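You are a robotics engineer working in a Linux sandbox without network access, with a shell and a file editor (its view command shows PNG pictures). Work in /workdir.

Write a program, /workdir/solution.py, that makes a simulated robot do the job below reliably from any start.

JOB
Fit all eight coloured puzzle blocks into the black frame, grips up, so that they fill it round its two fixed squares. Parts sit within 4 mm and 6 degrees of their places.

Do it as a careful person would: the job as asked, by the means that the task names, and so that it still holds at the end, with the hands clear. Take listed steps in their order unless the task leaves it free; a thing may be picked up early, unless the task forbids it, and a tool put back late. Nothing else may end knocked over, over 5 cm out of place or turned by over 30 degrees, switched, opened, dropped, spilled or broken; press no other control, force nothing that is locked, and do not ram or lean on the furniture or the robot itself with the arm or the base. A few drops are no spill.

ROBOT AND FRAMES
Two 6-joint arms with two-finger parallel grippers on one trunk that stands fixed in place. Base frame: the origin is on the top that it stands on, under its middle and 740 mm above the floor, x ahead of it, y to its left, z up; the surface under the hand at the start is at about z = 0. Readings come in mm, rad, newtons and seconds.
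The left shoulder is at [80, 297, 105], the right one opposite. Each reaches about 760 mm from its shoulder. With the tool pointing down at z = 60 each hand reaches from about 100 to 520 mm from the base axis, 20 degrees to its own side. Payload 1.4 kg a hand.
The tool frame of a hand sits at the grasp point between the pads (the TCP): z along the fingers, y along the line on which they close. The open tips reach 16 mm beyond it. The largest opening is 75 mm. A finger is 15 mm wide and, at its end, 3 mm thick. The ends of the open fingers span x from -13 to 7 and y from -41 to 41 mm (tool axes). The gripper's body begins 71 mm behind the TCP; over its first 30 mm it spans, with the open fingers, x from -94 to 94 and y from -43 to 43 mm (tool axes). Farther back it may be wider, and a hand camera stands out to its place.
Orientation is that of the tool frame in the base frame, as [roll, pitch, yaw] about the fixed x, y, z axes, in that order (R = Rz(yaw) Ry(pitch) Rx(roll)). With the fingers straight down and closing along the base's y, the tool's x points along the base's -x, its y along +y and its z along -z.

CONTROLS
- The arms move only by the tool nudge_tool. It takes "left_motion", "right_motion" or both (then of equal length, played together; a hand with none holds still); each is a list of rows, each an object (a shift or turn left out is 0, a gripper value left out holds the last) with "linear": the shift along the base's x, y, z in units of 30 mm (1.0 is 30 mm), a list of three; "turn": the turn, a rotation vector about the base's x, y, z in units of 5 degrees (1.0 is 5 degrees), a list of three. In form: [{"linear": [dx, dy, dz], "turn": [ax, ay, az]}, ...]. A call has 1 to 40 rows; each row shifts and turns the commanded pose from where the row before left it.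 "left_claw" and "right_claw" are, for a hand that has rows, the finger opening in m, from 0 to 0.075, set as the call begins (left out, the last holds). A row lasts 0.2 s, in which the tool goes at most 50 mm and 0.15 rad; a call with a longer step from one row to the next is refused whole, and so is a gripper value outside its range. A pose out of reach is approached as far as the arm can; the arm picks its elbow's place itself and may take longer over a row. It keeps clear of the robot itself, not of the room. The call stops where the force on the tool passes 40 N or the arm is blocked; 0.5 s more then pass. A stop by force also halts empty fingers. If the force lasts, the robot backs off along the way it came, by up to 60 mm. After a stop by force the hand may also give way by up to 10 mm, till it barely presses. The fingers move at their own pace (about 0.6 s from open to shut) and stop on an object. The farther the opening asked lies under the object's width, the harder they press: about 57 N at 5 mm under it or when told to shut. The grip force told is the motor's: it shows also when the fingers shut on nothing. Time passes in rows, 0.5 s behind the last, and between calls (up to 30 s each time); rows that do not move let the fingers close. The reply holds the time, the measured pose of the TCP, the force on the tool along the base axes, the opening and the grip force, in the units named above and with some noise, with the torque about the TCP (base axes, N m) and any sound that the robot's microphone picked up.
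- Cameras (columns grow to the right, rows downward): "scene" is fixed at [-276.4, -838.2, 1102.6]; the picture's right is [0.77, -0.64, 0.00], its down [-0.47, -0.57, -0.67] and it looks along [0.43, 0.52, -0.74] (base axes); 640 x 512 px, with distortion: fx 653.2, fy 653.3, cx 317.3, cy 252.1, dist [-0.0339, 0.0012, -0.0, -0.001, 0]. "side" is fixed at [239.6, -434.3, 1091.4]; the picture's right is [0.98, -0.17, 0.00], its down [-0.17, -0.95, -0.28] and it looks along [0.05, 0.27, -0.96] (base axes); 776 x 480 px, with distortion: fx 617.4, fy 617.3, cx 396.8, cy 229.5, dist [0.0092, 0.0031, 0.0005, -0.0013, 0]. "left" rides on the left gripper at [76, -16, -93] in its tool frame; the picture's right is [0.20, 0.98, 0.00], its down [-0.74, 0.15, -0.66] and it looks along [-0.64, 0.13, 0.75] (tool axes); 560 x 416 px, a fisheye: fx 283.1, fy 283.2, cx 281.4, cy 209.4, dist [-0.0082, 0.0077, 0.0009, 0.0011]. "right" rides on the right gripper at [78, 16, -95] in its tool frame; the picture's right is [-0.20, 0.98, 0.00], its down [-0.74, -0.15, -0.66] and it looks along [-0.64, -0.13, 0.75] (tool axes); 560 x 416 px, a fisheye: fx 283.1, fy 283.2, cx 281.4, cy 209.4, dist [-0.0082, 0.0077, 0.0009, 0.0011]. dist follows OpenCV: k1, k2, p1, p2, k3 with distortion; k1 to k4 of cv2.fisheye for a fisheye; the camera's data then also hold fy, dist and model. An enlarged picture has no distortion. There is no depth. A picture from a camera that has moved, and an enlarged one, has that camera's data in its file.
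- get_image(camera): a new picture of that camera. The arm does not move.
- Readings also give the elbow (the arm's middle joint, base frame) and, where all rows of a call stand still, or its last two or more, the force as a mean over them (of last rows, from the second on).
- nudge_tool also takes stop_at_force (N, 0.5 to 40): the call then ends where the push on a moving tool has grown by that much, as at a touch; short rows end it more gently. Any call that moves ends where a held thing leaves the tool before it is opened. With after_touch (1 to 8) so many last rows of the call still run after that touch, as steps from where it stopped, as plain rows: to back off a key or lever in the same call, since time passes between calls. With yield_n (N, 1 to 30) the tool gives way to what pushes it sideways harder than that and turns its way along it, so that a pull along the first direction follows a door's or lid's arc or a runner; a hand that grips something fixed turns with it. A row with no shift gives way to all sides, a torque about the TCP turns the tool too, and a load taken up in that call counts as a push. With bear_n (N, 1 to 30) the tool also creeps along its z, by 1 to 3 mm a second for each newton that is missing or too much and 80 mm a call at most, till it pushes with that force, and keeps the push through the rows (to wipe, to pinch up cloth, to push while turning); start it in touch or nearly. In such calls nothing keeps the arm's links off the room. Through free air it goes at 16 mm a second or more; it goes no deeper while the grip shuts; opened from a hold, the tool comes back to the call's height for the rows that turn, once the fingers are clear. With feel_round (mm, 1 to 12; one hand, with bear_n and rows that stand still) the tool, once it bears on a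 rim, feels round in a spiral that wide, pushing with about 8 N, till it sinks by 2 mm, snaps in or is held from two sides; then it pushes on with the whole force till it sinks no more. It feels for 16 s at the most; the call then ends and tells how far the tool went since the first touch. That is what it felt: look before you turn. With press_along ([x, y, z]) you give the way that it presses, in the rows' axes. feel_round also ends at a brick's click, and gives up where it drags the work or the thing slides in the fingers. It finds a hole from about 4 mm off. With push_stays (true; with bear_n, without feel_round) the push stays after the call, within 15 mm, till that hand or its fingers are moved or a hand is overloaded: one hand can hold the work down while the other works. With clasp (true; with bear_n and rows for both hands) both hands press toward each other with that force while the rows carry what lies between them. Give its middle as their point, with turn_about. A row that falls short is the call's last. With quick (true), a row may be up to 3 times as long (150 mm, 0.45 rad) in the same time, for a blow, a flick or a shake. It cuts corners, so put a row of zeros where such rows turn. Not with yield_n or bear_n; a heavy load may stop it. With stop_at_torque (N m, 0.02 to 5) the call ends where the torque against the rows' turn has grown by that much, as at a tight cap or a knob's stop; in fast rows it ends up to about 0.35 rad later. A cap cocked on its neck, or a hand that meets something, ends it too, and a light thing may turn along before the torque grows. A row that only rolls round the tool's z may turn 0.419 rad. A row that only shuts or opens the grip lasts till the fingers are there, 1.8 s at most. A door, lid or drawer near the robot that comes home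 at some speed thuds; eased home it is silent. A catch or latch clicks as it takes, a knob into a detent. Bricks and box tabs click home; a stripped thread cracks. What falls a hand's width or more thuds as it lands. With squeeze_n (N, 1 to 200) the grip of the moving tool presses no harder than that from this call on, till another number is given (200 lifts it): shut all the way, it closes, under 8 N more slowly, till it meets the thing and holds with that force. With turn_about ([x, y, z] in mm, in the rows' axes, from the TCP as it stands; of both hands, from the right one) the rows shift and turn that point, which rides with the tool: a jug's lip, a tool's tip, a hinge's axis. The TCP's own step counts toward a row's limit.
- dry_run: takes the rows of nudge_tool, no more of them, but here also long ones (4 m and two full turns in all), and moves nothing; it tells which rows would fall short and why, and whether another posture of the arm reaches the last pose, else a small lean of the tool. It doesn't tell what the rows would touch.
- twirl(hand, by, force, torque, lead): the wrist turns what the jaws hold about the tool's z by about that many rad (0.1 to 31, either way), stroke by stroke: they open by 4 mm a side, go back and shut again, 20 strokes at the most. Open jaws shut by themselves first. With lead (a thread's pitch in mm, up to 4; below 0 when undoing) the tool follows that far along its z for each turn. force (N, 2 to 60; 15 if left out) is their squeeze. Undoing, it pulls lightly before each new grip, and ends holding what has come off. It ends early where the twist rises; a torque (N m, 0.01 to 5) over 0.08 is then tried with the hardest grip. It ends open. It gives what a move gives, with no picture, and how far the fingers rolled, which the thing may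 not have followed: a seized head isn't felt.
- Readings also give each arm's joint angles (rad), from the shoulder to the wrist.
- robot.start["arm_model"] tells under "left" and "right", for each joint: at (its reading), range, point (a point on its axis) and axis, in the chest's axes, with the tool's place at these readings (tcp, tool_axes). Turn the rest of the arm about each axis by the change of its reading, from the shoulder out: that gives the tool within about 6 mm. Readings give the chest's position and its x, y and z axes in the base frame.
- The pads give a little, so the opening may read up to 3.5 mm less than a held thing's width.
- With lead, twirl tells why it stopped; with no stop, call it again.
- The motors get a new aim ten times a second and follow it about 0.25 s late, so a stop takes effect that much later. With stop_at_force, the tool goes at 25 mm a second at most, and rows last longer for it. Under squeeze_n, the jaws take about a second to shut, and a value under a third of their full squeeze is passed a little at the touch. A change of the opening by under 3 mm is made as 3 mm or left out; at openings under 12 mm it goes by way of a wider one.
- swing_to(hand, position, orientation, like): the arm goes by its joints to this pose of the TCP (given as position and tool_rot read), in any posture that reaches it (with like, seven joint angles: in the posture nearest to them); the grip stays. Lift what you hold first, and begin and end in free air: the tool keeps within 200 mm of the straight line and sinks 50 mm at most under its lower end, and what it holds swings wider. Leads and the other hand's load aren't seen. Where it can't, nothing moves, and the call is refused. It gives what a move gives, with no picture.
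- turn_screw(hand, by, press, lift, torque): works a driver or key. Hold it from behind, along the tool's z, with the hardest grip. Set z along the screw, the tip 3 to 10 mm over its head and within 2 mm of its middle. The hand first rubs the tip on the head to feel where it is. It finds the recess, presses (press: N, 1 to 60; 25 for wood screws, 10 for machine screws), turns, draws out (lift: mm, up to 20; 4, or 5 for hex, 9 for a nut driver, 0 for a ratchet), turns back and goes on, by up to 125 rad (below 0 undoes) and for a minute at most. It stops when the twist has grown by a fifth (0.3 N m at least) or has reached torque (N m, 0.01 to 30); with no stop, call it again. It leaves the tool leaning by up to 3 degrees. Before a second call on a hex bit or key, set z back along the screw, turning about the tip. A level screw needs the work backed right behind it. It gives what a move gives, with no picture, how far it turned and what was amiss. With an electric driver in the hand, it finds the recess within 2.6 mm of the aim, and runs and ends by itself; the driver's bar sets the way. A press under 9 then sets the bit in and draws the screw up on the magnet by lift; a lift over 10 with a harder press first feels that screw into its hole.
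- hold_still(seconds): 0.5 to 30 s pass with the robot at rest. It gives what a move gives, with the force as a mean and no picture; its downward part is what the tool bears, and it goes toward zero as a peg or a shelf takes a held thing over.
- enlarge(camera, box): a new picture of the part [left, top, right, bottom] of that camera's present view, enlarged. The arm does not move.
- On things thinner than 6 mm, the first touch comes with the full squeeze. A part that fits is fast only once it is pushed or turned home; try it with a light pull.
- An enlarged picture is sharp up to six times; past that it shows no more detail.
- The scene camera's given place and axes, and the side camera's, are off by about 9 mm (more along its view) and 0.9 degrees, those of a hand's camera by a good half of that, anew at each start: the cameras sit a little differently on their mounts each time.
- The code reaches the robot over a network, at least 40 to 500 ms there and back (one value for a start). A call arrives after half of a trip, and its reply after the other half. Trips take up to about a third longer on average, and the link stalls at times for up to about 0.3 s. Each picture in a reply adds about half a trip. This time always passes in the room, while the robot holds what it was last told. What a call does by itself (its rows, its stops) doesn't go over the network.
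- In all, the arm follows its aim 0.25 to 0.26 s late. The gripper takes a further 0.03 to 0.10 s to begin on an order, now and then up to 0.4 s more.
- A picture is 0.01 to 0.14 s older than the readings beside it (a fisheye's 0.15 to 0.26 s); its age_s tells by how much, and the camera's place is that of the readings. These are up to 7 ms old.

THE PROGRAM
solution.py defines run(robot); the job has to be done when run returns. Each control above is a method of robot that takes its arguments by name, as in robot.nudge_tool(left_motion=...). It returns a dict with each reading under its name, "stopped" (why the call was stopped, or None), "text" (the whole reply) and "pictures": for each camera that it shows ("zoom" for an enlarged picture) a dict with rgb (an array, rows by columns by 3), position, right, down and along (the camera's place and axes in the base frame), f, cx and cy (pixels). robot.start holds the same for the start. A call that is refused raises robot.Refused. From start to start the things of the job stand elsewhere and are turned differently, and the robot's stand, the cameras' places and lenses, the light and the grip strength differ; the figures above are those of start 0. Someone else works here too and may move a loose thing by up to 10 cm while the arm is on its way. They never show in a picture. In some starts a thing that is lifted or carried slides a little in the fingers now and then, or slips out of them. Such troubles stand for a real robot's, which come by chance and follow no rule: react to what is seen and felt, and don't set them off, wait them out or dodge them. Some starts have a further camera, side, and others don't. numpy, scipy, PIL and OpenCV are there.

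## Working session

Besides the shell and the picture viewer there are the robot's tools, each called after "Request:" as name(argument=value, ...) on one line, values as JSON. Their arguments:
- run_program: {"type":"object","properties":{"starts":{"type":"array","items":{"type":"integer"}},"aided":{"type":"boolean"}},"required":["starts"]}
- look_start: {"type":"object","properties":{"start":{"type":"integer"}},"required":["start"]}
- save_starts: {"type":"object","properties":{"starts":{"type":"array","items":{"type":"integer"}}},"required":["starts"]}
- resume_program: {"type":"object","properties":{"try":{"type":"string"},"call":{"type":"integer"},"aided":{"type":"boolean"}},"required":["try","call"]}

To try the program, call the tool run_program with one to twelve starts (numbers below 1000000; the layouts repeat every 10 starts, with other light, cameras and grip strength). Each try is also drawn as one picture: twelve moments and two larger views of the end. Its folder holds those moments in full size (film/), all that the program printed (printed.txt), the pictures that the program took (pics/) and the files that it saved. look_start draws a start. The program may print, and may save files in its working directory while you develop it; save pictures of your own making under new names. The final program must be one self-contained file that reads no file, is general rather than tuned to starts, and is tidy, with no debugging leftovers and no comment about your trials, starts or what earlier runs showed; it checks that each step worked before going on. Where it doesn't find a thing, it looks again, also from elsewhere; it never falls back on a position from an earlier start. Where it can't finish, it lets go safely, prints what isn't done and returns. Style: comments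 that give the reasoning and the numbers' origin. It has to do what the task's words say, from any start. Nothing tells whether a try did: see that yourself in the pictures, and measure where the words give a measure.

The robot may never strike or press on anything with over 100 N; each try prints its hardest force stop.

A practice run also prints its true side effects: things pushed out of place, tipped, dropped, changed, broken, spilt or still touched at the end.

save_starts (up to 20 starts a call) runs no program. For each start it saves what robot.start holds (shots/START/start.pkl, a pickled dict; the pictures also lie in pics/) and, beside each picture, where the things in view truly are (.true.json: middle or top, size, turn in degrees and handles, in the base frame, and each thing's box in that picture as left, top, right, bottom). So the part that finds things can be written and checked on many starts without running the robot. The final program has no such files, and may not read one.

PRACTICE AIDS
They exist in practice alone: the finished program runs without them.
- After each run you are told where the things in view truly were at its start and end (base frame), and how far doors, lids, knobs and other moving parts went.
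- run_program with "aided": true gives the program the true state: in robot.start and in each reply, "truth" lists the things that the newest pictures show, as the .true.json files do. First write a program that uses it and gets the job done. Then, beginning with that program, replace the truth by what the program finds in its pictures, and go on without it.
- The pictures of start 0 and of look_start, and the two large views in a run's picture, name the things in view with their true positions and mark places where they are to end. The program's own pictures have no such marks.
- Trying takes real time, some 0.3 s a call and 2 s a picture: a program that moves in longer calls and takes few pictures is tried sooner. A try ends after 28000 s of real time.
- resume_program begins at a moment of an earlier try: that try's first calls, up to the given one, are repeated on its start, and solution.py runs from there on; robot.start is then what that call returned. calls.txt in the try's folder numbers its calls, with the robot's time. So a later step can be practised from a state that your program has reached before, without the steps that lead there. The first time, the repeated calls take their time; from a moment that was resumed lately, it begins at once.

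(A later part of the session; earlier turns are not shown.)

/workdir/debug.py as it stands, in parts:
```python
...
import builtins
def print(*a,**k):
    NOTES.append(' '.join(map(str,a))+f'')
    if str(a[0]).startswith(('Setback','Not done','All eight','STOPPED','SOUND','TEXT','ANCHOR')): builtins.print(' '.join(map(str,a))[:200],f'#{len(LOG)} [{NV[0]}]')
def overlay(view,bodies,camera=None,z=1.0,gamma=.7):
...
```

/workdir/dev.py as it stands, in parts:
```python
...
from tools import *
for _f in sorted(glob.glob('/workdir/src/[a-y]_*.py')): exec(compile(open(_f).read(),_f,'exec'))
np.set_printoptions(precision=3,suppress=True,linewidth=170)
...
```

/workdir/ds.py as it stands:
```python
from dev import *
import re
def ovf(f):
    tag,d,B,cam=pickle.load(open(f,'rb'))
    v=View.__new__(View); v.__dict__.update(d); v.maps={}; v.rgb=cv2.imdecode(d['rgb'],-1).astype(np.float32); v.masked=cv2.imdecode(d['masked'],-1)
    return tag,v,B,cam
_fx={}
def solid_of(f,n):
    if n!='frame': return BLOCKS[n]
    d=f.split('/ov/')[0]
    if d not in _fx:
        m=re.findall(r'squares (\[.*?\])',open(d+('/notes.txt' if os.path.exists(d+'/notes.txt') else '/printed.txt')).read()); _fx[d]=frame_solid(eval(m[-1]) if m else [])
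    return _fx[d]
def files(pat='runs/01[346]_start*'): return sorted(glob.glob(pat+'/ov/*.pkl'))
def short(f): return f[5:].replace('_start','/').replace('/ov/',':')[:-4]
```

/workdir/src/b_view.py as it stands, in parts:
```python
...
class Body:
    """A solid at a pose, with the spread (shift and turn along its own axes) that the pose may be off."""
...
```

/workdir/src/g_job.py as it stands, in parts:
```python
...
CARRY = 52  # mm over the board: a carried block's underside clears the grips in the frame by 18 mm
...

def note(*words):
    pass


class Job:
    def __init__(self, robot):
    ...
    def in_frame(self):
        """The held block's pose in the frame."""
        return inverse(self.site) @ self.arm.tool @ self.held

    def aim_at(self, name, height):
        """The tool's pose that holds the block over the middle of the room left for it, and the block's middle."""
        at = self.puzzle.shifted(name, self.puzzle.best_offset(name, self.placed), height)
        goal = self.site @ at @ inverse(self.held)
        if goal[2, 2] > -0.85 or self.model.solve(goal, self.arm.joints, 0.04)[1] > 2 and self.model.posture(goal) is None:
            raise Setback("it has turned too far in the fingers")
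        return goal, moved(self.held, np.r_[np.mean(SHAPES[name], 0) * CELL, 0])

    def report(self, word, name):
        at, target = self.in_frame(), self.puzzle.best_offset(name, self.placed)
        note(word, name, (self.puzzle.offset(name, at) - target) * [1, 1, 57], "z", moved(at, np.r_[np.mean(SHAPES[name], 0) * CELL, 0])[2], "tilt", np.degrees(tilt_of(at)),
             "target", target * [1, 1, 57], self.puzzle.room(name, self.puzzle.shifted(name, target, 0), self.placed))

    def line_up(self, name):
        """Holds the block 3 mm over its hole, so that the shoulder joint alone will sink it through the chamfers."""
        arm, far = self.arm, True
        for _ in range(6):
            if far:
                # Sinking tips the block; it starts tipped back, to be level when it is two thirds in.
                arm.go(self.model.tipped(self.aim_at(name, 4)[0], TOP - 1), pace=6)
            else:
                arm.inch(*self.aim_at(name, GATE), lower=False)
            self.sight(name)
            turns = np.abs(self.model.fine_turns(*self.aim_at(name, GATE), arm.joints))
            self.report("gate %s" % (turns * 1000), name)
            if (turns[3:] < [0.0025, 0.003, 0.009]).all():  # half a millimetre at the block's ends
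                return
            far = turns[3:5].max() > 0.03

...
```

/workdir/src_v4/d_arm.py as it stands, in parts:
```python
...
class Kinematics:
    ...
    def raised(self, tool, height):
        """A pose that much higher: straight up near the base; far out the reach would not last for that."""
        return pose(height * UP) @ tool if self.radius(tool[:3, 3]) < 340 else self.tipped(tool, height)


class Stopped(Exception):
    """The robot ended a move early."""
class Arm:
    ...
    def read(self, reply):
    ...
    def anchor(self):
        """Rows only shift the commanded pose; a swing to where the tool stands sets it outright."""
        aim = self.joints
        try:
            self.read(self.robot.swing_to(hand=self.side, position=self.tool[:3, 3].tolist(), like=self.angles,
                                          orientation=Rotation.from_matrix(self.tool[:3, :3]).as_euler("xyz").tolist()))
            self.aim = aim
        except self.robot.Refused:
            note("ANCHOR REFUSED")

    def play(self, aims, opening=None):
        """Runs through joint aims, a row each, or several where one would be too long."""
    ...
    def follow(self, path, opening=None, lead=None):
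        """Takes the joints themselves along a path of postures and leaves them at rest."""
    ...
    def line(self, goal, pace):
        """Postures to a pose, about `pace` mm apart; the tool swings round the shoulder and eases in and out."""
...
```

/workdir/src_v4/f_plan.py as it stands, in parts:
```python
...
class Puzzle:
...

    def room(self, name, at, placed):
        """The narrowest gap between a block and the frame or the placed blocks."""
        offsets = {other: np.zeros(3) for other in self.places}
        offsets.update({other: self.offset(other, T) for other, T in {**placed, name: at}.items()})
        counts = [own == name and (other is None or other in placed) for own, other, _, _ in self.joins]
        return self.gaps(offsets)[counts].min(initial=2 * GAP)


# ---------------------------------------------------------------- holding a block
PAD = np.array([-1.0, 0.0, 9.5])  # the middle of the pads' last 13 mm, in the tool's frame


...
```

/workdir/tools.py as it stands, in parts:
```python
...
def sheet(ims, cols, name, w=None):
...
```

View /workdir/view/a.png

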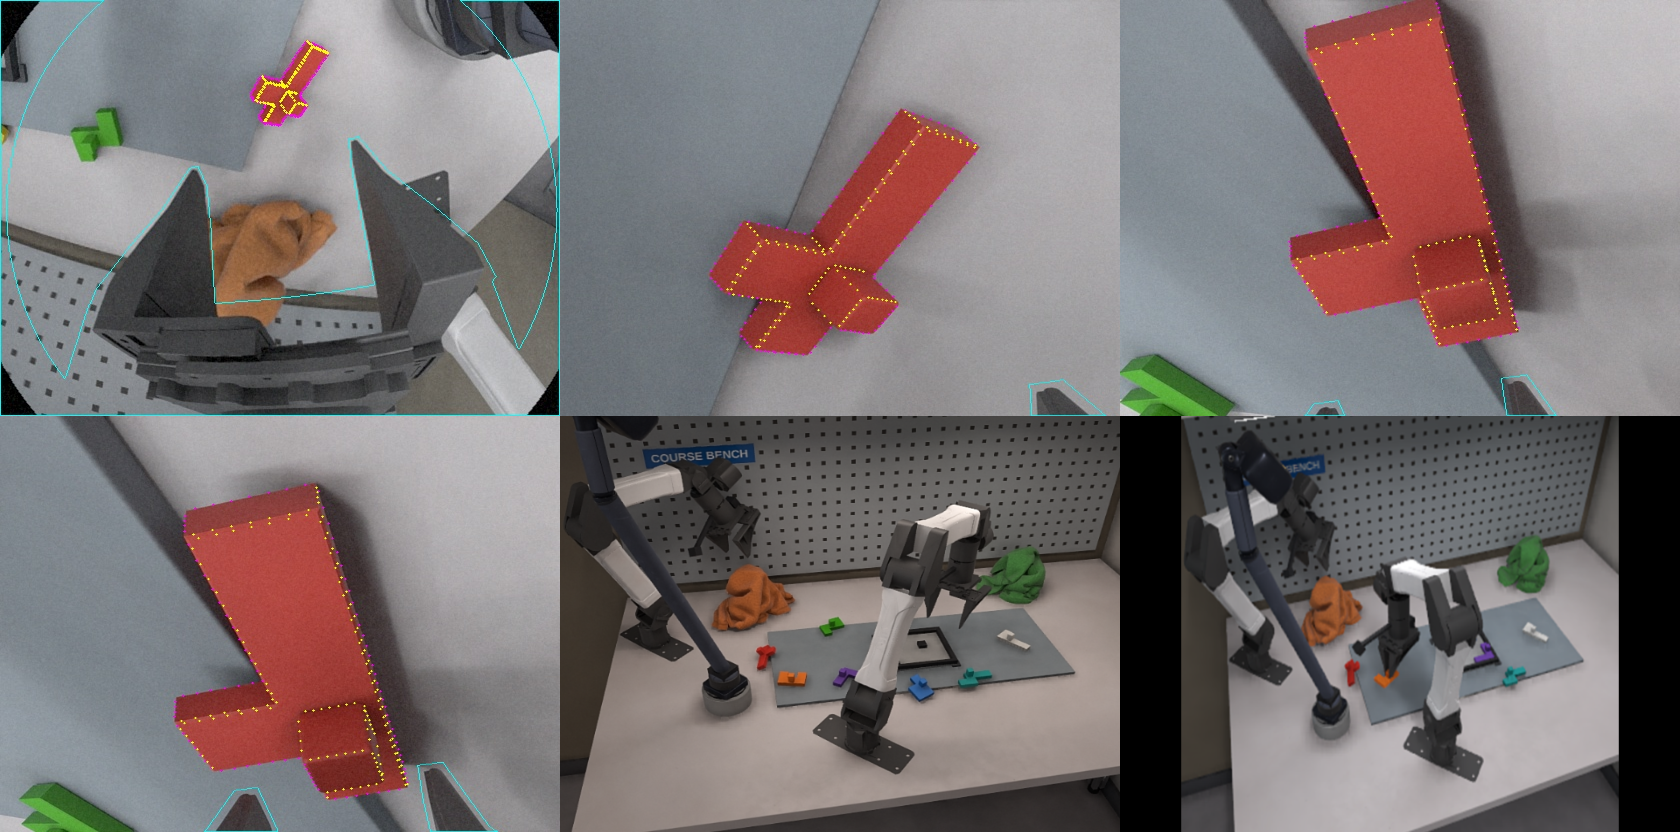

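```bash
cd /workdir && python3 - <<'E'
import re
p='src/d_arm.py'; s=open(p).read()
s=s.replace('''        try:
            self.read(self.robot.swing_to(''','''        with contextlib.suppress(self.robot.Refused):
            self.read(self.robot.swing_to(''').replace('''        except self.robot.Refused:
            note("ANCHOR REFUSED")
''','')
open(p,'w').write(s)
p='src/g_job.py'; s=open(p).read()
s=s.replace('''def note(*words):
    pass


''','')
i=s.index('    def report(self'); j=s.index('    def line_up(')
rep=s[i:j]; s=s[:i]+s[j:]
open(p,'w').write(s)
p='src/f_plan.py'; s=open(p).read()
i=s.index('\n    def room(self'); j=s.index('\n\n# ---------------------------------------------------------------- holding')
room=s[i:j]; s=s[:i]+s[j:]
open(p,'w').write(s)
import textwrap
d=open('debug.py').read()
d+='\n'+textwrap.dedent(rep)+'Job.report=report\n'+textwrap.dedent(room)+'\nPuzzle.room=room\n'
open('debug.py','w').write(d)
E
cat > inject.py <<'E'

_fit_in=Job.fit_in; DROPPED={}; RNG=[]
def fit_in(self,name):
    if not RNG: RNG.append(np.random.default_rng(int(self.robot.start['pictures']['scene']['rgb'].sum())))
    if DROPPED.get(name,0)>=1: return _fit_in(self,name)
    DROPPED[name]=DROPPED.get(name,0)+1
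    arm=self.arm; path=arm.line(self.model.raised(self.aim_at(name,0)[0],CARRY-5),25)
    k=int(np.clip(RNG[0].uniform(.3,.95)*len(path),1,len(path)-2))
    arm.follow(path[:k]); arm.play(path[k:k+2]+[path[min(k+1,len(path)-1)]]*2,24); arm.aim=arm.joints
    print('INJECT',name,self.in_frame()[:3,3].round())
    raise Stopped('injected drop')
Job.fit_in=fit_in
E
cat > build.sh <<'E'
cd /workdir
case "$1" in
 final) cat src/[a-y]_*.py | grep -v '^ *note(\|^ *self.report(' > solution.py;;
 inject) cat src/[a-y]_*.py debug.py inject.py > solution.py;;
 *) cat src/[a-y]_*.py debug.py > solution.py;;
esac
python3 -c "import solution"
E
sed -i "s/('Setback','Not done','All eight','STOPPED','SOUND','TEXT','ANCHOR')/('Setback','Not done','All eight','STOPPED','SOUND','ANCHOR')/; s/def print(\*a,\*\*k):/def print(*a,**k):\n    if 'injected' in str(a[0]): return/" debug.py
sed -i 's/^for _f in sorted/def note(*a): pass\nfor _f in sorted/' dev.py
sh build.sh final && grep -n "note\|report" solution.py; sh build.sh inject; tail -32 debug.py
```

```text
    def __init__(s,robot): s.r=robot; s.start=robot.start; s.Refused=robot.Refused; s.n=0
    def __getattr__(s,n):
        def f(**kw):
            r=getattr(s.r,n)(**kw); s.n+=1
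            LOG.append((n,kw,{k:v for k,v in r.items() if k not in('pictures','text')}))
            if r.get('stopped'): print('STOPPED',s.n,r['stopped'])
            if 'sound' in r['text'].lower() or 'heard' in r['text'].lower(): print('SOUND',s.n,[l for l in r['text'].splitlines() if 'sound' in l.lower() or 'heard' in l.lower()])
            odd=[l[:250] for l in r['text'].splitlines() if not l.startswith(('left_','right','chest','t:','stopped'))]
            if odd and n in('nudge_tool','swing_to'): print('TEXT',s.n,odd)
            return r
        return f
_run=run
def run(robot):
    try: _run(Logged(robot))
    except Exception: traceback.print_exc(file=__import__('sys').stdout)
    finally: pickle.dump(LOG,open('log.pkl','wb')); open('notes.txt','w').write('\n'.join(NOTES))

def report(self, word, name):
    at, target = self.in_frame(), self.puzzle.best_offset(name, self.placed)
    note(word, name, (self.puzzle.offset(name, at) - target) * [1, 1, 57], "z", moved(at, np.r_[np.mean(SHAPES[name], 0) * CELL, 0])[2], "tilt", np.degrees(tilt_of(at)),
         "target", target * [1, 1, 57], self.puzzle.room(name, self.puzzle.shifted(name, target, 0), self.placed))

Job.report=report

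def room(self, name, at, placed):
    """The narrowest gap between a block and the frame or the placed blocks."""
    offsets = {other: np.zeros(3) for other in self.places}
    offsets.update({other: self.offset(other, T) for other, T in {**placed, name: at}.items()})
    counts = [own == name and (other is None or other in placed) for own, other, _, _ in self.joins]
    return self.gaps(offsets)[counts].min(initial=2 * GAP)

Puzzle.room=room
```

Request:
run_program(starts=[21,23,26,27], aided=true)

```text
start 21: the program ran to its end; ended at 1305 s after 652 calls; force stops 0; side effects: none; picture: runs/018_start21/film.png
truly, at the start (base frame, mm): puzzle block middle [285.0, 23.0, 22.0], turned -8.0 degrees; puzzle block middle [500.0, -103.0, 22.0], turned -103.0 degrees; puzzle block middle [389.0, -353.0, 22.0], turned 138.0 degrees; puzzle block middle [193.0, -50.0, 22.0], turned 106.0 degrees; puzzle block middle [600.0, -222.0, 22.0], turned 113.0 degrees; puzzle block middle [515.0, -422.0, 22.0], turned 135.0 degrees; puzzle block middle [222.0, -224.0, 20.0], turned 135.0 degrees; puzzle block middle [677.0, -408.0, 22.0], turned 52.0 degrees; orange t-shirt middle [342.0, 246.0, 35.0], its own corners (two of the hem, then the upper outer ends) [[283.0, 199.0, 2.0], [330.0, 263.0, 2.0], [427.0, 183.0, 1.0], [244.0, 264.0, 1.0]], the middle of its top edge [449.0, 266.0, 2.0], 18% lying open; puzzle frame middle [414.0, -202.0, 16.0], turned -45.0 degrees; puzzle board middle [414.0, -202.0, 7.0], turned -45.0 degrees
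truly, at the end (base frame, mm): puzzle block middle [393.0, -151.0, 27.0], turned -45.0 degrees; puzzle block middle [422.0, -165.0, 27.0], turned 135.0 degrees; puzzle block middle [458.0, -187.0, 27.0], turned -45.0 degrees; puzzle block middle [472.0, -215.0, 27.0], turned -45.0 degrees; puzzle block middle [380.0, -179.0, 27.0], turned -45.0 degrees; puzzle block middle [407.0, -221.0, 27.0], turned -45.0 degrees; puzzle block middle [421.0, -249.0, 27.0], turned -45.0 degrees; puzzle block middle [379.0, -221.0, 27.0], turned -45.0 degrees; puzzle frame middle [414.0, -201.0, 16.0], turned -45.0 degrees; orange t-shirt middle [342.0, 246.0, 35.0], its own corners (two of the hem, then the upper outer ends) [[283.0, 199.0, 2.0], [330.0, 263.0, 2.0], [427.0, 183.0, 1.0], [244.0, 264.0, 1.0]], the middle of its top edge [449.0, 266.0, 2.0], 18% lying open; puzzle board middle [414.0, -201.0, 7.0], turned -45.0 degrees
Setback with the red block: it is no longer where it was #260 [67]
All eight blocks are in the frame. #652 [167]

start 23: the program ran to its end; ended at 1924 s after 1014 calls; force stops 0; side effects: none; picture: runs/018_start23/film.png
truly, at the start (base frame, mm): puzzle block middle [361.0, 164.0, 20.0], turned -172.0 degrees; puzzle block middle [401.0, -45.0, 22.0], turned 95.0 degrees; puzzle block middle [258.0, -390.0, 22.0], turned 167.0 degrees; puzzle block middle [290.0, 140.0, 22.0], turned 101.0 degrees; puzzle block middle [291.0, -51.0, 22.0], turned 171.0 degrees; puzzle block middle [291.0, -489.0, 22.0], turned -120.0 degrees; puzzle block middle [156.0, -177.0, 22.0], turned -22.0 degrees; puzzle block middle [405.0, -493.0, 22.0], turned 69.0 degrees; puzzle frame middle [300.0, -185.0, 16.0], turned -90.0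 degrees; puzzle board middle [300.0, -185.0, 7.0], turned -90.0 degrees; orange t-shirt middle [566.0, 181.0, 35.0], its own corners (two of the hem, then the upper outer ends) [[491.0, 191.0, 2.0], [569.0, 202.0, 2.0], [582.0, 77.0, 1.0], [510.0, 264.0, 1.0]], the middle of its top edge [653.0, 121.0, 2.0], 17% lying open; green t-shirt middle [567.0, -554.0, 38.0], its own corners (two of the hem, then the upper outer ends) [[589.0, -611.0, 2.0], [553.0, -556.0, 1.0], [585.0, -456.0, 1.0], [620.0, -536.0, 1.0]], the middle of its top edge [572.0, -526.0, 64.0], 16% lying open
truly, at the end (base frame, mm): puzzle block middle [321.0, -134.0, 27.0], turned -90.0 degrees; puzzle block middle [331.0, -164.0, 27.0], turned 91.0 degrees; puzzle block middle [341.0, -205.0, 27.0], turned -90.0 degrees; puzzle block middle [331.0, -235.0, 27.0], turned -90.0 degrees; puzzle block middle [292.0, -144.0, 27.0], turned -90.0 degrees; puzzle block middle [281.0, -194.0, 27.0], turned -90.0 degrees; puzzle block middle [271.0, -225.0, 27.0], turned -90.0 degrees; puzzle block middle [261.0, -175.0, 27.0], turned -90.0 degrees; puzzle frame middle [301.0, -185.0, 16.0], turned -90.0 degrees; puzzle board middle [300.0, -185.0, 7.0], turned -90.0 degrees; orange t-shirt middle [566.0, 181.0, 35.0], its own corners (two of the hem, then the upper outer ends) [[491.0, 191.0, 2.0], [569.0, 202.0, 2.0], [582.0, 77.0, 1.0], [510.0, 264.0, 1.0]], the middle of its top edge [653.0, 121.0, 2.0], 17% lying open
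Setback with the yellow block: it is no longer where it was #235 [65]
Setback with the yellow block: it does not go in #349 [95]
Setback with the teal block: it does not go in #537 [130]
STOPPED 576 stopped in row 6 (right hand): the held thing left the tool; the commanded pose is now the measured one #576 [137]
Setback with the teal block: stopped in row 6 (right hand): the held thing left the tool; the commanded pose is now the measured one #576 [137]
Setback with the red block: the hand does not get over its grip #822 [201]
All eight blocks are in the frame. #1014 [245]

start 26: the program ran to its end; ended at 2090 s after 930 calls; force stops 0; side effects: none; picture: runs/018_start26/film.png
truly, at the start (base frame, mm): puzzle block middle [157.0, 27.0, 21.0], turned -26.0 degrees; puzzle block middle [385.0, -23.0, 22.0], turned 158.0 degrees; puzzle block middle [508.0, -384.0, 22.0], turned 22.0 degrees; puzzle block middle [122.0, -88.0, 22.0], turned 120.0 degrees; puzzle block middle [582.0, -170.0, 22.0], turned -5.0 degrees; puzzle block middle [562.0, -435.0, 22.0], turned 45.0 degrees; puzzle block middle [303.0, 25.0, 22.0], turned -108.0 degrees; puzzle block middle [666.0, -311.0, 22.0], turned -79.0 degrees; orange t-shirt middle [341.0, 247.0, 34.0], its own corners (two of the hem, then the upper outer ends) [[283.0, 199.0, 2.0], [330.0, 263.0, 2.0], [427.0, 183.0, 1.0], [244.0, 264.0, 1.0]], the middle of its top edge [449.0, 267.0, 2.0], 18% lying open; puzzle frame middle [414.0, -202.0, 16.0], turned -45.0 degrees; puzzle board middle [414.0, -202.0, 7.0], turned -45.0 degrees
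truly, at the end (base frame, mm): puzzle block middle [393.0, -151.0, 27.0], turned -44.0 degrees; puzzle block middle [420.0, -164.0, 27.0], turned -45.0 degrees; puzzle block middle [456.0, -185.0, 27.0], turned -45.0 degrees; puzzle block middle [471.0, -215.0, 27.0], turned -45.0 degrees; puzzle block middle [379.0, -178.0, 27.0], turned -44.0 degrees; puzzle block middle [406.0, -221.0, 27.0], turned -45.0 degrees; puzzle block middle [420.0, -249.0, 27.0], turned -45.0 degrees; puzzle block middle [379.0, -221.0, 27.0], turned -45.0 degrees; puzzle frame middle [414.0, -201.0, 16.0], turned -45.0 degrees; orange t-shirt middle [341.0, 247.0, 34.0], its own corners (two of the hem, then the upper outer ends) [[283.0, 199.0, 2.0], [330.0, 263.0, 2.0], [427.0, 183.0, 1.0], [244.0, 264.0, 1.0]], the middle of its top edge [449.0, 267.0, 2.0], 18% lying open; puzzle board middle [414.0, -201.0, 7.0], turned -45.0 degrees
Setback with the red block: it is no longer where it was #97 [26]
Setback with the red block: the hand does not get over its grip #124 [36]
Setback with the purple block: the hand does not get over its grip #176 [53]
Setback with the purple block: the fingers do not get to its grip #193 [59]
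Setback with the purple block: the fingers do not get to its grip #210 [65]
Setback with the teal block: the fingers do not get to its grip #656 [172]
Setback with the purple block: the fingers do not get to its grip #726 [190]
Setback with the purple block: the fingers do not get to its grip #743 [196]
Setback with the purple block: the fingers do not get to its grip #760 [202]
All eight blocks are in the frame. #930 [241]

start 27: the program ran to its end; ended at 1242 s after 688 calls; force stops 0; side effects: none; picture: runs/018_start27/film.png
truly, at the start (base frame, mm): puzzle block middle [204.0, 107.0, 18.0], turned 65.0 degrees; puzzle block middle [330.0, -42.0, 22.0], turned 154.0 degrees; puzzle block middle [512.0, -378.0, 22.0], turned 83.0 degrees; puzzle block middle [223.0, 4.0, 22.0], turned -58.0 degrees; puzzle block middle [576.0, -247.0, 22.0], turned 40.0 degrees; puzzle block middle [300.0, -280.0, 22.0], turned 89.0 degrees; puzzle block middle [224.0, -155.0, 22.0], turned 133.0 degrees; puzzle block middle [666.0, -290.0, 22.0], turned 170.0 degrees; orange t-shirt middle [342.0, 246.0, 35.0], its own corners (two of the hem, then the upper outer ends) [[283.0, 199.0, 2.0], [330.0, 263.0, 2.0], [427.0, 183.0, 1.0], [244.0, 264.0, 1.0]], the middle of its top edge [449.0, 266.0, 2.0], 17% lying open; puzzle frame middle [414.0, -202.0, 16.0], turned -45.0 degrees; puzzle board middle [414.0, -202.0, 7.0], turned -45.0 degrees
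truly, at the end (base frame, mm): puzzle block middle [392.0, -151.0, 27.0], turned -45.0 degrees; puzzle block middle [421.0, -167.0, 27.0], turned 135.0 degrees; puzzle block middle [456.0, -187.0, 27.0], turned -45.0 degrees; puzzle block middle [470.0, -216.0, 27.0], turned -45.0 degrees; puzzle block middle [379.0, -181.0, 27.0], turned -45.0 degrees; puzzle block middle [407.0, -223.0, 27.0], turned -46.0 degrees; puzzle block middle [421.0, -252.0, 27.0], turned -45.0 degrees; puzzle block middle [378.0, -223.0, 27.0], turned -45.0 degrees; puzzle frame middle [413.0, -202.0, 16.0], turned -45.0 degrees; orange t-shirt middle [342.0, 246.0, 35.0], its own corners (two of the hem, then the upper outer ends) [[283.0, 199.0, 2.0], [330.0, 263.0, 2.0], [427.0, 183.0, 1.0], [244.0, 264.0, 1.0]], the middle of its top edge [449.0, 266.0, 2.0], 17% lying open; puzzle board middle [414.0, -202.0, 7.0], turned -45.0 degrees
All eight blocks are in the frame. #688 [173]
```

```bash
cd /workdir && for s in 23 26; do echo == $s; grep "BLOCK\|Setback\|INJECT" runs/018_start$s/notes.txt | cut -c1-130; done
```

```text
== 23
BLOCK purple [ 176.5  -176.81    7.57    0.02   -0.02   -0.39] True 0.00 [ 0.6  -0.3   2.43  0.99  1.57  0.99] #12
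INJECT purple [-61.  34.  44.]
BLOCK purple [ 279.85 -228.81   11.61    0.04   -0.01   -1.68] True 0.00 [0.24 0.02 2.14 0.95 1.56 0.35] #44
BLOCK blue [ 262.5  -384.9     6.01   -0.02   -0.02   -0.25] True 0.00 [-0.36  0.    2.18  0.93  1.59 -0.11] #86
INJECT blue [-21. -27.  46.]
BLOCK blue [ 334.54 -216.78   11.13   -0.01   -0.03    1.56] True 0.00 [ 0.43  0.14  2.01  0.96  1.57 -1.13] #111
BLOCK white [ 296.24 -512.98    8.76   -0.     -0.04   -2.12] True 0.00 [-0.7   0.35  1.75  1.01  1.59 -0.16] #168
INJECT white [-120.  -37.   44.]
BLOCK white [ 339.69 -359.86    6.09    0.01   -0.03   -1.87] True 0.00 [-0.22  0.25  1.9   0.97  1.58  0.09] #192
BLOCK yellow [292.72 -41.11  10.11  -0.02  -0.05   2.97] True 0.00 [0.73 0.39 1.69 1.02 1.56 0.9 ] #233
Setback with the yellow block: it is no longer where it was
BLOCK yellow [309.79  32.44  11.71  -0.02  -0.06   3.01] True 0.00 [0.83 0.64 1.3  1.16 1.56 0.96] #244
INJECT yellow [139. -10.  39.]
BLOCK yellow [315.4  -21.67  10.65   0.03   0.04  -2.75] True 0.00 [0.78 0.56 1.44 1.11 1.56 0.39] #268
Setback with the yellow block: it does not go in
BLOCK teal [ 421.57 -494.31    8.46    0.01   -0.04   -1.96] True 0.00 [-0.59  0.56  1.44  1.1   1.58  1.36] #372
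INJECT teal [-32. -15.  44.]
BLOCK teal [ 340.6  -239.18   22.12   -0.     -0.03    0.45] True 0.00 [0.07 0.12 1.99 1.   1.57 1.19] #395
Setback with the teal block: it does not go in
BLOCK teal [ 306.11 -341.09    5.48   -0.02   -0.02    0.79] True 0.00 [-0.25  0.09  2.09  0.94  1.57  0.53] #562
Setback with the teal block: stopped in row 6 (right hand): the held thing left the tool; the commanded pose is now the measured o
BLOCK green [404.3  -36.69  10.59   0.02  -0.02   0.07] True 0.00 [ 0.73  0.74  1.14  1.23  1.57 -0.91] #585
INJECT green [ 37. -43.  44.]
BLOCK green [ 349.38 -131.95   24.65    0.01   -0.03    0.53] True 0.00 [0.39 0.25 1.82 1.03 1.56 1.44] #610
BLOCK orange [286.33 162.95  16.56   0.02   0.06  -2.96] True 18.00 [ 1.09  0.88  0.87  1.1   1.37 -0.63] #667
INJECT orange [151. -59.  36.]
BLOCK orange [350.21  11.03  13.94   0.2    0.33   2.14] True 18.00 [0.79 0.87 0.9  1.37 1.56 0.2 ] #697
BLOCK red [372.53 166.17  17.21  -0.08   0.09   1.69] False 44.00 [ 0.89  0.88  0.94  0.83  1.11 -0.68] #750
BLOCK red [269.5   76.13  13.07   0.03  -0.03   1.03] True 0.00 [0.96 0.61 1.35 1.14 1.56 1.5 ] #774
INJECT red [119. -25.  40.]
BLOCK red [321.71 -40.94  26.1    0.41  -0.82   2.42] True 0.00 [0.35 0.34 1.98 0.67 0.89 1.  ] #804
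Setback with the red block: the hand does not get over its grip
BLOCK red [320.15 -40.16  25.76   0.41  -0.79   2.44] True 0.00 [ 0.5   0.29  1.87  0.74  0.93 -0.42] #831
BLOCK teal [ 301.72 -323.73    6.08   -0.02   -0.01    0.83] True 0.00 [-0.18  0.07  2.11  0.95  1.58  0.56] #879
BLOCK yellow [308.77 -16.34  11.19   0.04   0.03  -2.38] True 0.00 [0.73 0.4  1.68 1.03 1.56 1.54] #969
== 26
BLOCK orange [104.46 -85.55   8.36  -0.1    0.03  -2.64] True 0.00 [ 1.42 -0.    2.18  0.98  1.49 -0.65] #15
INJECT orange [-50. -36.  51.]
BLOCK orange [ 435.32 -180.46   18.34   -0.05    0.28    0.86] True 12.00 [ 0.35  0.78  1.06  1.38  1.54 -0.51] #41
BLOCK red [143.15  32.76   4.27  -0.01  -0.21  -2.03] True 0.00 [1.36 0.62 1.4  1.26 1.69 0.26] #92
Setback with the red block: it is no longer where it was
BLOCK red [130.37 114.32   2.78  -0.08   0.06  -2.12] True 0.00 [1.33 0.81 1.06 1.28 1.49 0.31] #106
Setback with the red block: the hand does not get over its grip
BLOCK red [129.78 113.81   1.57  -0.07   0.05  -2.12] True 0.00 [ 1.46  0.68  1.27  1.19  1.5  -1.13] #133
INJECT red [179. -68.  30.]
BLOCK purple [287.33   5.56   6.69  -0.04   0.08  -1.91] True 0.00 [0.79 0.54 1.5  1.12 1.5  1.13] #158
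Setback with the purple block: the hand does not get over its grip
BLOCK purple [287.6    7.28   7.24  -0.04   0.08  -1.91] True 18.00 [0.93 0.43 1.62 1.01 1.8  1.27] #185
Setback with the purple block: the fingers do not get to its grip
BLOCK purple [288.48   7.1    7.26  -0.04   0.08  -1.91] True 0.00 [0.79 0.55 1.49 1.13 1.5  1.13] #202
Setback with the purple block: the fingers do not get to its grip
BLOCK green [377.31 -20.22   6.57   0.07   0.02   1.17] True 0.00 [0.61 0.74 1.18 1.25 1.5  1.  ] #219
INJECT green [ 72. -72.  34.]
BLOCK green [407.49 -78.25  10.19   0.15   0.13   2.34] True 0.00 [0.46 0.82 1.03 1.45 1.55 1.25] #242
BLOCK blue [ 514.66 -386.01    5.79    0.01    0.08   -2.77] True 6.00 [-0.18  0.91  0.85  1.31  1.46 -0.55] #302
INJECT blue [-25. -36.  39.]
BLOCK blue [ 458.87 -195.66   28.64   -0.33    0.44    2.63] True 0.00 [0.37 0.66 1.21 1.25 1.98 0.84] #329
BLOCK white [ 565.98 -414.5     5.47    0.06   -0.03    0.77] False 24.00 [-0.21  0.84  0.98  0.97  1.74  0.57] #378
BLOCK white [ 497.7  -363.23    5.27    0.05   -0.04    1.54] True 0.00 [-0.07  0.71  1.22  1.23  1.51 -1.61] #408
INJECT white [-44.   6.  41.]
BLOCK white [ 430.39 -249.01   17.43   -0.04   -0.1    -0.39] True 0.00 [0.12 0.48 1.53 1.05 1.64 0.51] #430
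BLOCK yellow [ 580.43 -162.78    4.09    0.06    0.03   -0.08] False 28.00 [0.26 0.83 1.03 0.84 1.67 0.33] #477
BLOCK yellow [ 495.92 -333.06    5.31    0.06    0.01   -0.03] True 0.00 [-0.    0.7   1.23  1.23  1.51 -1.54] #509
INJECT yellow [36. -1. 45.]
BLOCK yellow [ 373.38 -197.95   21.46    0.3     0.17   -0.84] True 0.00 [ 0.18  0.35  1.72  1.04  1.24 -0.53] #536
BLOCK teal [ 660.73 -317.77    4.68    0.06   -0.04    1.75] False 40.00 [-0.08  0.91  0.97  0.59  1.36 -0.17] #586
BLOCK teal [ 489.25 -334.28    5.11    0.04   -0.04    1.52] True 0.00 [-0.2   0.69  1.27  1.2   1.52  1.42] #618
INJECT teal [-3. 45. 43.]
BLOCK teal [ 392.34 -246.28   15.35   -0.11   -0.39    2.28] True 0.00 [-0.08  0.2   1.98  0.77  1.31  0.78] #646
Setback with the teal block: the fingers do not get to its grip
BLOCK teal [ 397.   -245.53   14.3    -0.25   -0.52    2.25] True 0.00 [ 0.08  0.07  2.11  0.58  1.31 -0.59] #665
BLOCK purple [287.58   7.36   6.79  -0.04   0.08  -1.91] False 0.00 [ 0.93  0.64  1.32  1.19  1.5  -0.3 ] #718
Setback with the purple block: the fingers do not get to its grip
BLOCK purple [288.14   7.68   7.34  -0.04   0.08  -1.91] False 0.00 [ 1.01  0.46  1.59  1.09  1.5  -1.59] #735
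Setback with the purple block: the fingers do not get to its grip
BLOCK purple [288.9    6.79   7.03  -0.04   0.08  -1.91] False 20.00 [ 0.87  0.32  1.79  0.71  1.38 -0.31] #752
Setback with the purple block: the fingers do not get to its grip
BLOCK red [310.    45.18  13.75  -0.36   0.23  -2.58] True 0.00 [0.72 0.76 1.18 1.37 1.3  1.73] #769
BLOCK purple [287.89   7.46   7.07  -0.04   0.08  -1.91] False 0.00 [0.78 0.48 1.59 1.09 1.5  1.54] #821
BLOCK purple [282.75  17.77   7.63   0.02   0.07  -0.55] True 0.00 [0.82 0.53 1.52 1.11 1.5  1.37] #860
INJECT purple [ 53. -44.  41.]
BLOCK purple [376.95 -78.54   6.05   0.04   0.07  -0.67] True 0.00 [0.47 0.56 1.48 1.13 1.5  1.14] #891
```

```bash
cd /workdir && awk '/BLOCK yellow \[315/,/does not go in/' runs/018_start23/notes.txt | grep -v "inch\|  go " | cut -c1-190; awk '/BLOCK teal \[ 340/,/does not go in/' runs/018_start23/notes.txt | grep -v "inch\|  go " | cut -c1-190 | head -48
```

```text
BLOCK yellow [315.4  -21.67  10.65   0.03   0.04  -2.75] True 0.00 [0.78 0.56 1.44 1.11 1.56 0.39] #268
   [77] close yel 0.86/191
take 35 [0.02 2.13 0.4  0.36 0.04 0.31] #270
   [78] close yel 0.82/183
take 7 [0.61 0.03 0.05 0.05 0.23 0.08] #273
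at grip [ 0.16  0.21  0.71  0.19  0.   -0.12] #276
gripped 12.00 #277
   [79] close yel 0.88/144
held [ 0.01 -0.04  0.02  0.29  0.16  0.19] #279
   [80] sight fra 0.92/404 pur 0.69/81 blu 0.83/129 whi 0.59/125 yel 0.90/116
   [81] sight fra 0.85/335 pur 0.74/35 blu 0.82/125 whi 0.40/83 yel 0.87/127
   [82] sight fra 0.79/312 pur 0.97/29 blu 0.71/84 whi 0.37/79 yel 0.82/122
gate [ 0.   12.38  0.    7.31  0.72  4.13] yellow [ 2.01 -2.19 -0.23] z 11.52 tilt 1.88 target [ 0.34 -0.05  0.09] 0.48 #286
   [83] sight fra 0.83/306 pur 0.96/28 blu 0.76/84 whi 0.37/83 yel 0.86/116
gate [ 0.   11.71  0.    0.28  9.07  0.94] yellow [2.07 0.33 0.07] z 11.30 tilt 1.60 target [ 0.34 -0.04  0.1 ] 0.49 #299
   [84] sight fra 0.80/315 pur 0.97/30 blu 0.80/86 whi 0.33/76 yel 0.84/136
gate [ 0.   11.68  0.    0.2   0.08  1.71] yellow [ 0.67 -0.78  0.1 ] z 11.54 tilt 1.44 target [ 0.33 -0.05  0.1 ] 0.49 #302
entered yellow [ 0.16 -0.68  0.11] z 10.46 tilt 1.20 target [ 0.33 -0.05  0.1 ] 0.49 #305
   [85] sight fra 0.78/319 pur 0.93/30 blu 0.83/86 whi 0.36/76 yel 0.85/128
floor yellow [ 0.26 -0.6   0.16] z 10.68 tilt 1.09 target [ 0.33 -0.05  0.1 ] 0.49 #306
   [86] sight fra 0.80/326 pur 0.90/29 blu 0.76/86 whi 0.36/75 yel 0.85/136
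gate [ 0.   15.37  0.   10.17  1.89  0.94] yellow [ 2.51 -3.25 -0.05] z 12.24 tilt 2.16 target [ 0.33 -0.04  0.1 ] 0.49 #308
   [87] sight fra 0.79/313 pur 0.97/29 blu 0.79/86 whi 0.31/81 yel 0.85/130
gate [ 0.   14.17  0.    1.69  2.45  1.07] yellow [ 1.53 -0.89 -0.05] z 12.05 tilt 1.67 target [ 0.33 -0.05  0.1 ] 0.49 #320
entered yellow [ 0.82 -0.62 -0.04] z 10.28 tilt 1.10 target [ 0.33 -0.05  0.1 ] 0.49 #323
   [88] sight fra 0.80/321 pur 0.87/30 blu 0.80/87 whi 0.36/78 yel 0.84/129
floor yellow [ 0.64 -0.76 -0.03] z 10.68 tilt 1.10 target [ 0.34 -0.05  0.09] 0.48 #324
   [89] sight fra 0.81/318 pur 0.93/30 blu 0.85/87 whi 0.38/82 yel 0.84/128
gate [0.   9.91 0.   1.81 1.22 0.72] yellow [ 0.75 -1.14 -0.04] z 11.07 tilt 1.62 target [ 0.34 -0.05  0.09] 0.48 #326
entered yellow [ 0.44 -1.04 -0.09] z 10.10 tilt 1.49 target [ 0.34 -0.05  0.09] 0.48 #328
   [90] sight fra 0.82/316 pur 0.97/30 blu 0.79/86 whi 0.42/81 yel 0.80/123
floor yellow [ 0.64 -1.05 -0.05] z 10.63 tilt 1.47 target [ 0.34 -0.05  0.09] 0.48 #329
   [91] sight fra 0.84/317 pur 0.97/30 blu 0.80/87 whi 0.37/84 yel 0.82/123
gate [0.   9.84 0.   2.15 2.37 1.34] yellow [ 0.65 -1.33 -0.07] z 11.08 tilt 1.61 target [ 0.34 -0.05  0.08] 0.48 #331
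entered yellow [ 0.04 -0.95 -0.23] z 10.04 tilt 0.96 target [ 0.34 -0.05  0.08] 0.48 #335
   [92] sight fra 0.80/319 pur 0.93/29 blu 0.80/86 whi 0.39/76 yel 0.81/119
floor yellow [ 0.44 -1.07 -0.09] z 10.60 tilt 1.05 target [ 0.34 -0.05  0.1 ] 0.49 #336
   [93] sight fra 0.80/312 pur 0.97/30 blu 0.82/87 whi 0.34/82 yel 0.84/123
gate [0.   9.29 0.   1.79 3.25 1.59] yellow [ 0.43 -1.33 -0.09] z 10.97 tilt 1.58 target [ 0.33 -0.05  0.1 ] 0.49 #338
   [94] sight fra 0.77/314 pur 0.97/29 blu 0.74/86 whi 0.43/81 yel 0.81/123
gate [0.   9.01 0.   0.71 1.78 1.26] yellow [ 0.43 -0.91 -0.07] z 10.89 tilt 1.57 target [ 0.33 -0.05  0.09] 0.49 #346
entered yellow [ 0.17 -0.75 -0.18] z 10.31 tilt 1.41 target [ 0.33 -0.05  0.09] 0.49 #348
   [95] sight fra 0.80/320 pur 0.87/30 blu 0.83/86 whi 0.42/76 yel 0.83/121
floor yellow [ 0.28 -0.81 -0.04] z 10.65 tilt 1.46 target [ 0.34 -0.05  0.09] 0.48 #349
Setback with the yellow block: it does not go in
BLOCK teal [ 340.6  -239.18   22.12   -0.     -0.03    0.45] True 0.00 [0.07 0.12 1.99 1.   1.57 1.19] #395
   [107] close tea 0.80/199
take 35 [1.83 1.88 2.61 0.33 0.06 0.14] #397
   [108] close tea 0.84/168
take 7 [0.84 0.73 0.03 0.3  0.11 0.25] #400
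at grip [-0.33  0.38 -0.07  1.51 -0.4  -0.08] #405
gripped 12.00 #406
   [109] close tea 0.93/148
held [-0.28  1.04  0.01  0.04  0.85  0.27] #408
   [110] sight fra 0.92/461 pur 0.93/123 blu 0.75/16 whi 0.23/44 tea 0.92/118
   [111] sight fra 0.92/449 pur 0.85/121 blu 0.88/17 whi 0.26/43 tea 0.90/138
   [112] sight fra 0.89/396 pur 0.85/121 blu 0.78/9 whi 0.33/43 tea 0.87/130
gate [ 0.   19.9   0.    4.57  2.3   0.49] teal [ 0.97 -2.84  0.03] z 12.75 tilt 2.25 target [ 0.22 -0.17  0.65] 0.52 #415
   [113] sight fra 0.90/396 pur 0.83/119 blu 0.94/16 whi 0.40/47 tea 0.88/142
gate [ 0.   20.5   0.    0.25  2.48  0.91] teal [ 0.34 -1.74  0.05] z 12.95 tilt 1.99 target [ 0.22 -0.18  0.65] 0.52 #418
entered teal [-0.3  -0.9   0.08] z 10.50 tilt 1.16 target [ 0.22 -0.18  0.65] 0.52 #421
   [114] sight fra 0.91/390 pur 0.91/111 blu 0.88/17 whi 0.38/45 tea 0.85/144
floor teal [-0.16 -0.78  0.1 ] z 11.02 tilt 1.15 target [ 0.21 -0.18  0.66] 0.52 #422
   [115] sight fra 0.89/395 pur 0.87/119 blu 0.90/10 whi 0.32/44 tea 0.89/142
gate [ 0.   20.11  0.    6.61  2.85  1.32] teal [ 1.1  -3.4   0.07] z 12.74 tilt 2.18 target [ 0.21 -0.18  0.67] 0.52 #424
   [116] sight fra 0.91/387 pur 0.87/115 blu 0.93/14 whi 0.40/47 tea 0.87/141
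gate [ 0.   20.54  0.    0.17  6.14  1.11] teal [ 1.83 -0.98  0.06] z 13.17 tilt 1.97 target [ 0.21 -0.17  0.66] 0.51 #432
   [117] sight fra 0.90/389 pur 0.91/117 blu 0.86/22 whi 0.40/47 tea 0.90/141
gate [ 0.   20.27  0.    0.32  1.79  0.28] teal [ 0.46 -1.66  0.01] z 12.92 tilt 1.83 target [ 0.21 -0.17  0.65] 0.52 #437
entered teal [-0.1  -0.91 -0.07] z 10.79 tilt 1.09 target [ 0.21 -0.17  0.65] 0.52 #440
   [118] sight fra 0.90/386 pur 0.88/109 blu 0.91/22 whi 0.42/45 tea 0.89/145
floor teal [-0.05 -0.96  0.01] z 11.03 tilt 0.99 target [ 0.21 -0.17  0.66] 0.52 #441
   [119] sight fra 0.88/391 pur 0.85/118 blu 0.93/14 whi 0.38/42 tea 0.87/133
gate [ 0.   19.69  0.    3.43  3.07  0.06] teal [ 0.69 -2.63 -0.  ] z 12.70 tilt 2.37 target [ 0.21 -0.17  0.65] 0.52 #443
   [120] sight fra 0.91/385 pur 0.90/115 blu 0.95/20 whi 0.35/46 tea 0.89/143
gate [ 0.   21.22  0.    4.64  3.33  2.22] teal [ 0.94 -0.24 -0.13] z 13.34 tilt 2.10 target [ 0.21 -0.17  0.65] 0.52 #456
   [121] sight fra 0.88/388 pur 0.87/118 blu 0.92/13 whi 0.31/42 tea 0.88/130
gate [ 0.   22.14  0.    0.83  1.44  2.28] teal [ 1.32 -1.79 -0.14] z 13.39 tilt 2.41 target [ 0.21 -0.17  0.65] 0.52 #461
entered teal [ 0.52 -0.59 -0.18] z 10.99 tilt 1.07 target [ 0.21 -0.17  0.65] 0.52 #465
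   [122] sight fra 0.90/385 pur 0.90/115 blu 0.91/22 whi 0.38/45 tea 0.87/142
floor teal [ 0.4  -0.89 -0.21] z 11.23 tilt 0.95 target [ 0.21 -0.17  0.66] 0.52 #466
   [123] sight fra 0.90/397 pur 0.89/123 blu 0.87/15 whi 0.39/44 tea 0.91/140
gate [ 0.   23.7   0.    4.59  1.28  3.56] teal [ 1.41 -3.08 -0.21] z 13.59 tilt 2.40 target [ 0.21 -0.17  0.65] 0.52 #468
   [124] sight fra 0.87/386 pur 0.84/127 blu 0.88/16 whi 0.32/44 tea 0.88/141
gate [ 0.   27.64  0.    0.8   5.57  3.76] teal [ 2.28 -1.87 -0.22] z 14.68 tilt 3.00 target [ 0.21 -0.17  0.65] 0.52 #481
   [125] sight fra 0.89/381 pur 0.89/123 blu 0.85/13 whi 0.38/42 tea 0.87/144
gate [ 0.   35.62  0.    1.53  1.66  1.21] teal [ 0.85 -2.53 -0.1 ] z 16.19 tilt 4.71 target [ 0.21 -0.17  0.65] 0.52 #493
entered teal [-1.21 -3.11 -0.41] z 15.07 tilt 8.17 target [ 0.21 -0.17  0.65] 0.52 #505
   [126] sight fra 0.89/460 pur 0.84/103 blu 0.94/18 whi 0.36/45 tea 0.86/139
floor teal [-0.91 -3.29 -0.4 ] z 15.99 tilt 8.15 target [ 0.22 -0.17  0.64] 0.52 #506
   [127] sight fra 0.88/397 pur 0.87/123 blu 0.88/24 whi 0.36/45 tea 0.87/140
gate [ 0.   21.22  0.    3.51 12.91  7.24] teal [-0.73 -3.71 -0.45] z 12.77 tilt 2.22 target [ 0.22 -0.17  0.65] 0.52 #508
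   [128] sight fra 0.90/382 pur 0.86/121 blu 0.88/16 whi 0.39/46 tea 0.89/137
```

```bash
cd /workdir && grep -n "seat\|floor white\|gate.*white\|sight.*whi" runs/018_start23/notes.txt | cut -c1-190 | sed -n '1,14p'; grep "seat" runs/018_start23/notes.txt | cut -c1-220|tail -n +4 | head -5; python3 -c "
from ds import *
ims=[]
for k in (61,80,85,114):
    f=f'runs/018_start23/ov/{k:03d}.pkl'
    tag,v,B,cam=ovf(f)
    ims.append(overlay(v,[Body(solid_of(f,n),at) for n,at,*_ in B],cam,1.5))
sheet(ims,2,'view/a.png')
"
```

```text
92:seat purple 0.98 0.39 0.04 | pur [-0.02 -0.69  0.06] #83
194:seat blue 0.97 -0.07 0.16 | pur [-0.11 -0.71  0.03] blu [ 0.14 -0.65  0.51] #165
244:   [57] sight fra 0.88/495 pur 0.86/84 blu 0.81/16 whi 0.87/151
246:   [58] sight fra 0.90/548 pur 0.76/85 blu 0.90/20 whi 0.91/148
248:   [59] sight fra 0.94/456 pur 0.88/109 blu 1.00/51 whi 0.91/138
249:gate [ 0.   17.43  0.    7.71  0.68  1.19] white [ 1.18 -3.44 -0.06] z 12.25 tilt 1.95 target [ 0.1  -0.38  0.38] 0.35 #213
253:   [60] sight fra 0.94/450 pur 0.84/101 blu 1.00/60 whi 0.93/152
254:gate [ 0.   17.59  0.    0.68  0.62  1.96] white [ 0.46 -1.33 -0.1 ] z 12.63 tilt 1.46 target [ 0.1  -0.39  0.38] 0.34 #216
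267:   [61] sight fra 0.93/438 pur 0.82/117 blu 0.88/43 whi 0.91/137
268:floor white [ 0.57 -0.08 -0.19] z 0.36 tilt 0.82 target [ 0.09 -0.38  0.39] 0.35 #227
270:   [62] sight fra 0.89/473 pur 0.88/95 blu 0.96/73 whi 0.63/130
271:seat white 0.63 0.00 0.00 | pur [-0.12 -0.71  0.24] blu [ 0.02 -0.62  0.6 ] whi [ 0.6  -0.52  0.3 ] #230
329:   [80] sight fra 0.92/404 pur 0.69/81 blu 0.83/129 whi 0.59/125 yel 0.90/116
331:   [81] sight fra 0.85/335 pur 0.74/35 blu 0.82/125 whi 0.40/83 yel 0.87/127
seat green 0.97 0.40 0.18 | pur [-0.07 -0.78  0.04] blu [ 0.06 -0.32  0.48] whi [ 0.6  -0.52  0.3 ] gre [0.9  0.37 0.17] #664
seat orange 0.97 0.63 0.15 | pur [-0.18 -0.3  -0.21] blu [ 0.06 -0.43  0.19] whi [ 0.6  -0.52  0.3 ] gre [1.18 0.02 0.47] ora [ 0.19 -0.66  0.03] #747
seat red 0.98 0.23 0.18 | pur [-0.13 -0.29 -0.27] blu [-0.12 -0.37  0.08] whi [ 0.62 -0.47 -0.03] gre [0.99 0.11 0.2 ] ora [-0.06 -0.65  0.04] red [ 0.79 -0.8  -0.06] #876
seat teal 0.91 0.95 0.01 | pur [-0.36 -0.17  0.03] blu [-0.07 -0.27 -0.04] whi [ 0.88 -0.26  0.32] gre [0.62 0.59 0.04] ora [-0.46 -0.31  0.14] red [ 0.84 -0.87 -0.06] tea [ 0.63 -0.05 -0.15] #966
seat yellow 0.82 -0.02 0.04 | pur [-0.06 -0.16 -0.03] blu [-0.03 -0.29 -0.6 ] whi [ 0.33 -0.58 -0.54] gre [ 0.71 -0.12 -0.1 ] ora [-0.3  -0.52 -0.03] red [ 0.8  -1.   -0.01] tea [ 0.22 -0.32 -0.24] yel [ 0.52 -1.22  0.13
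```

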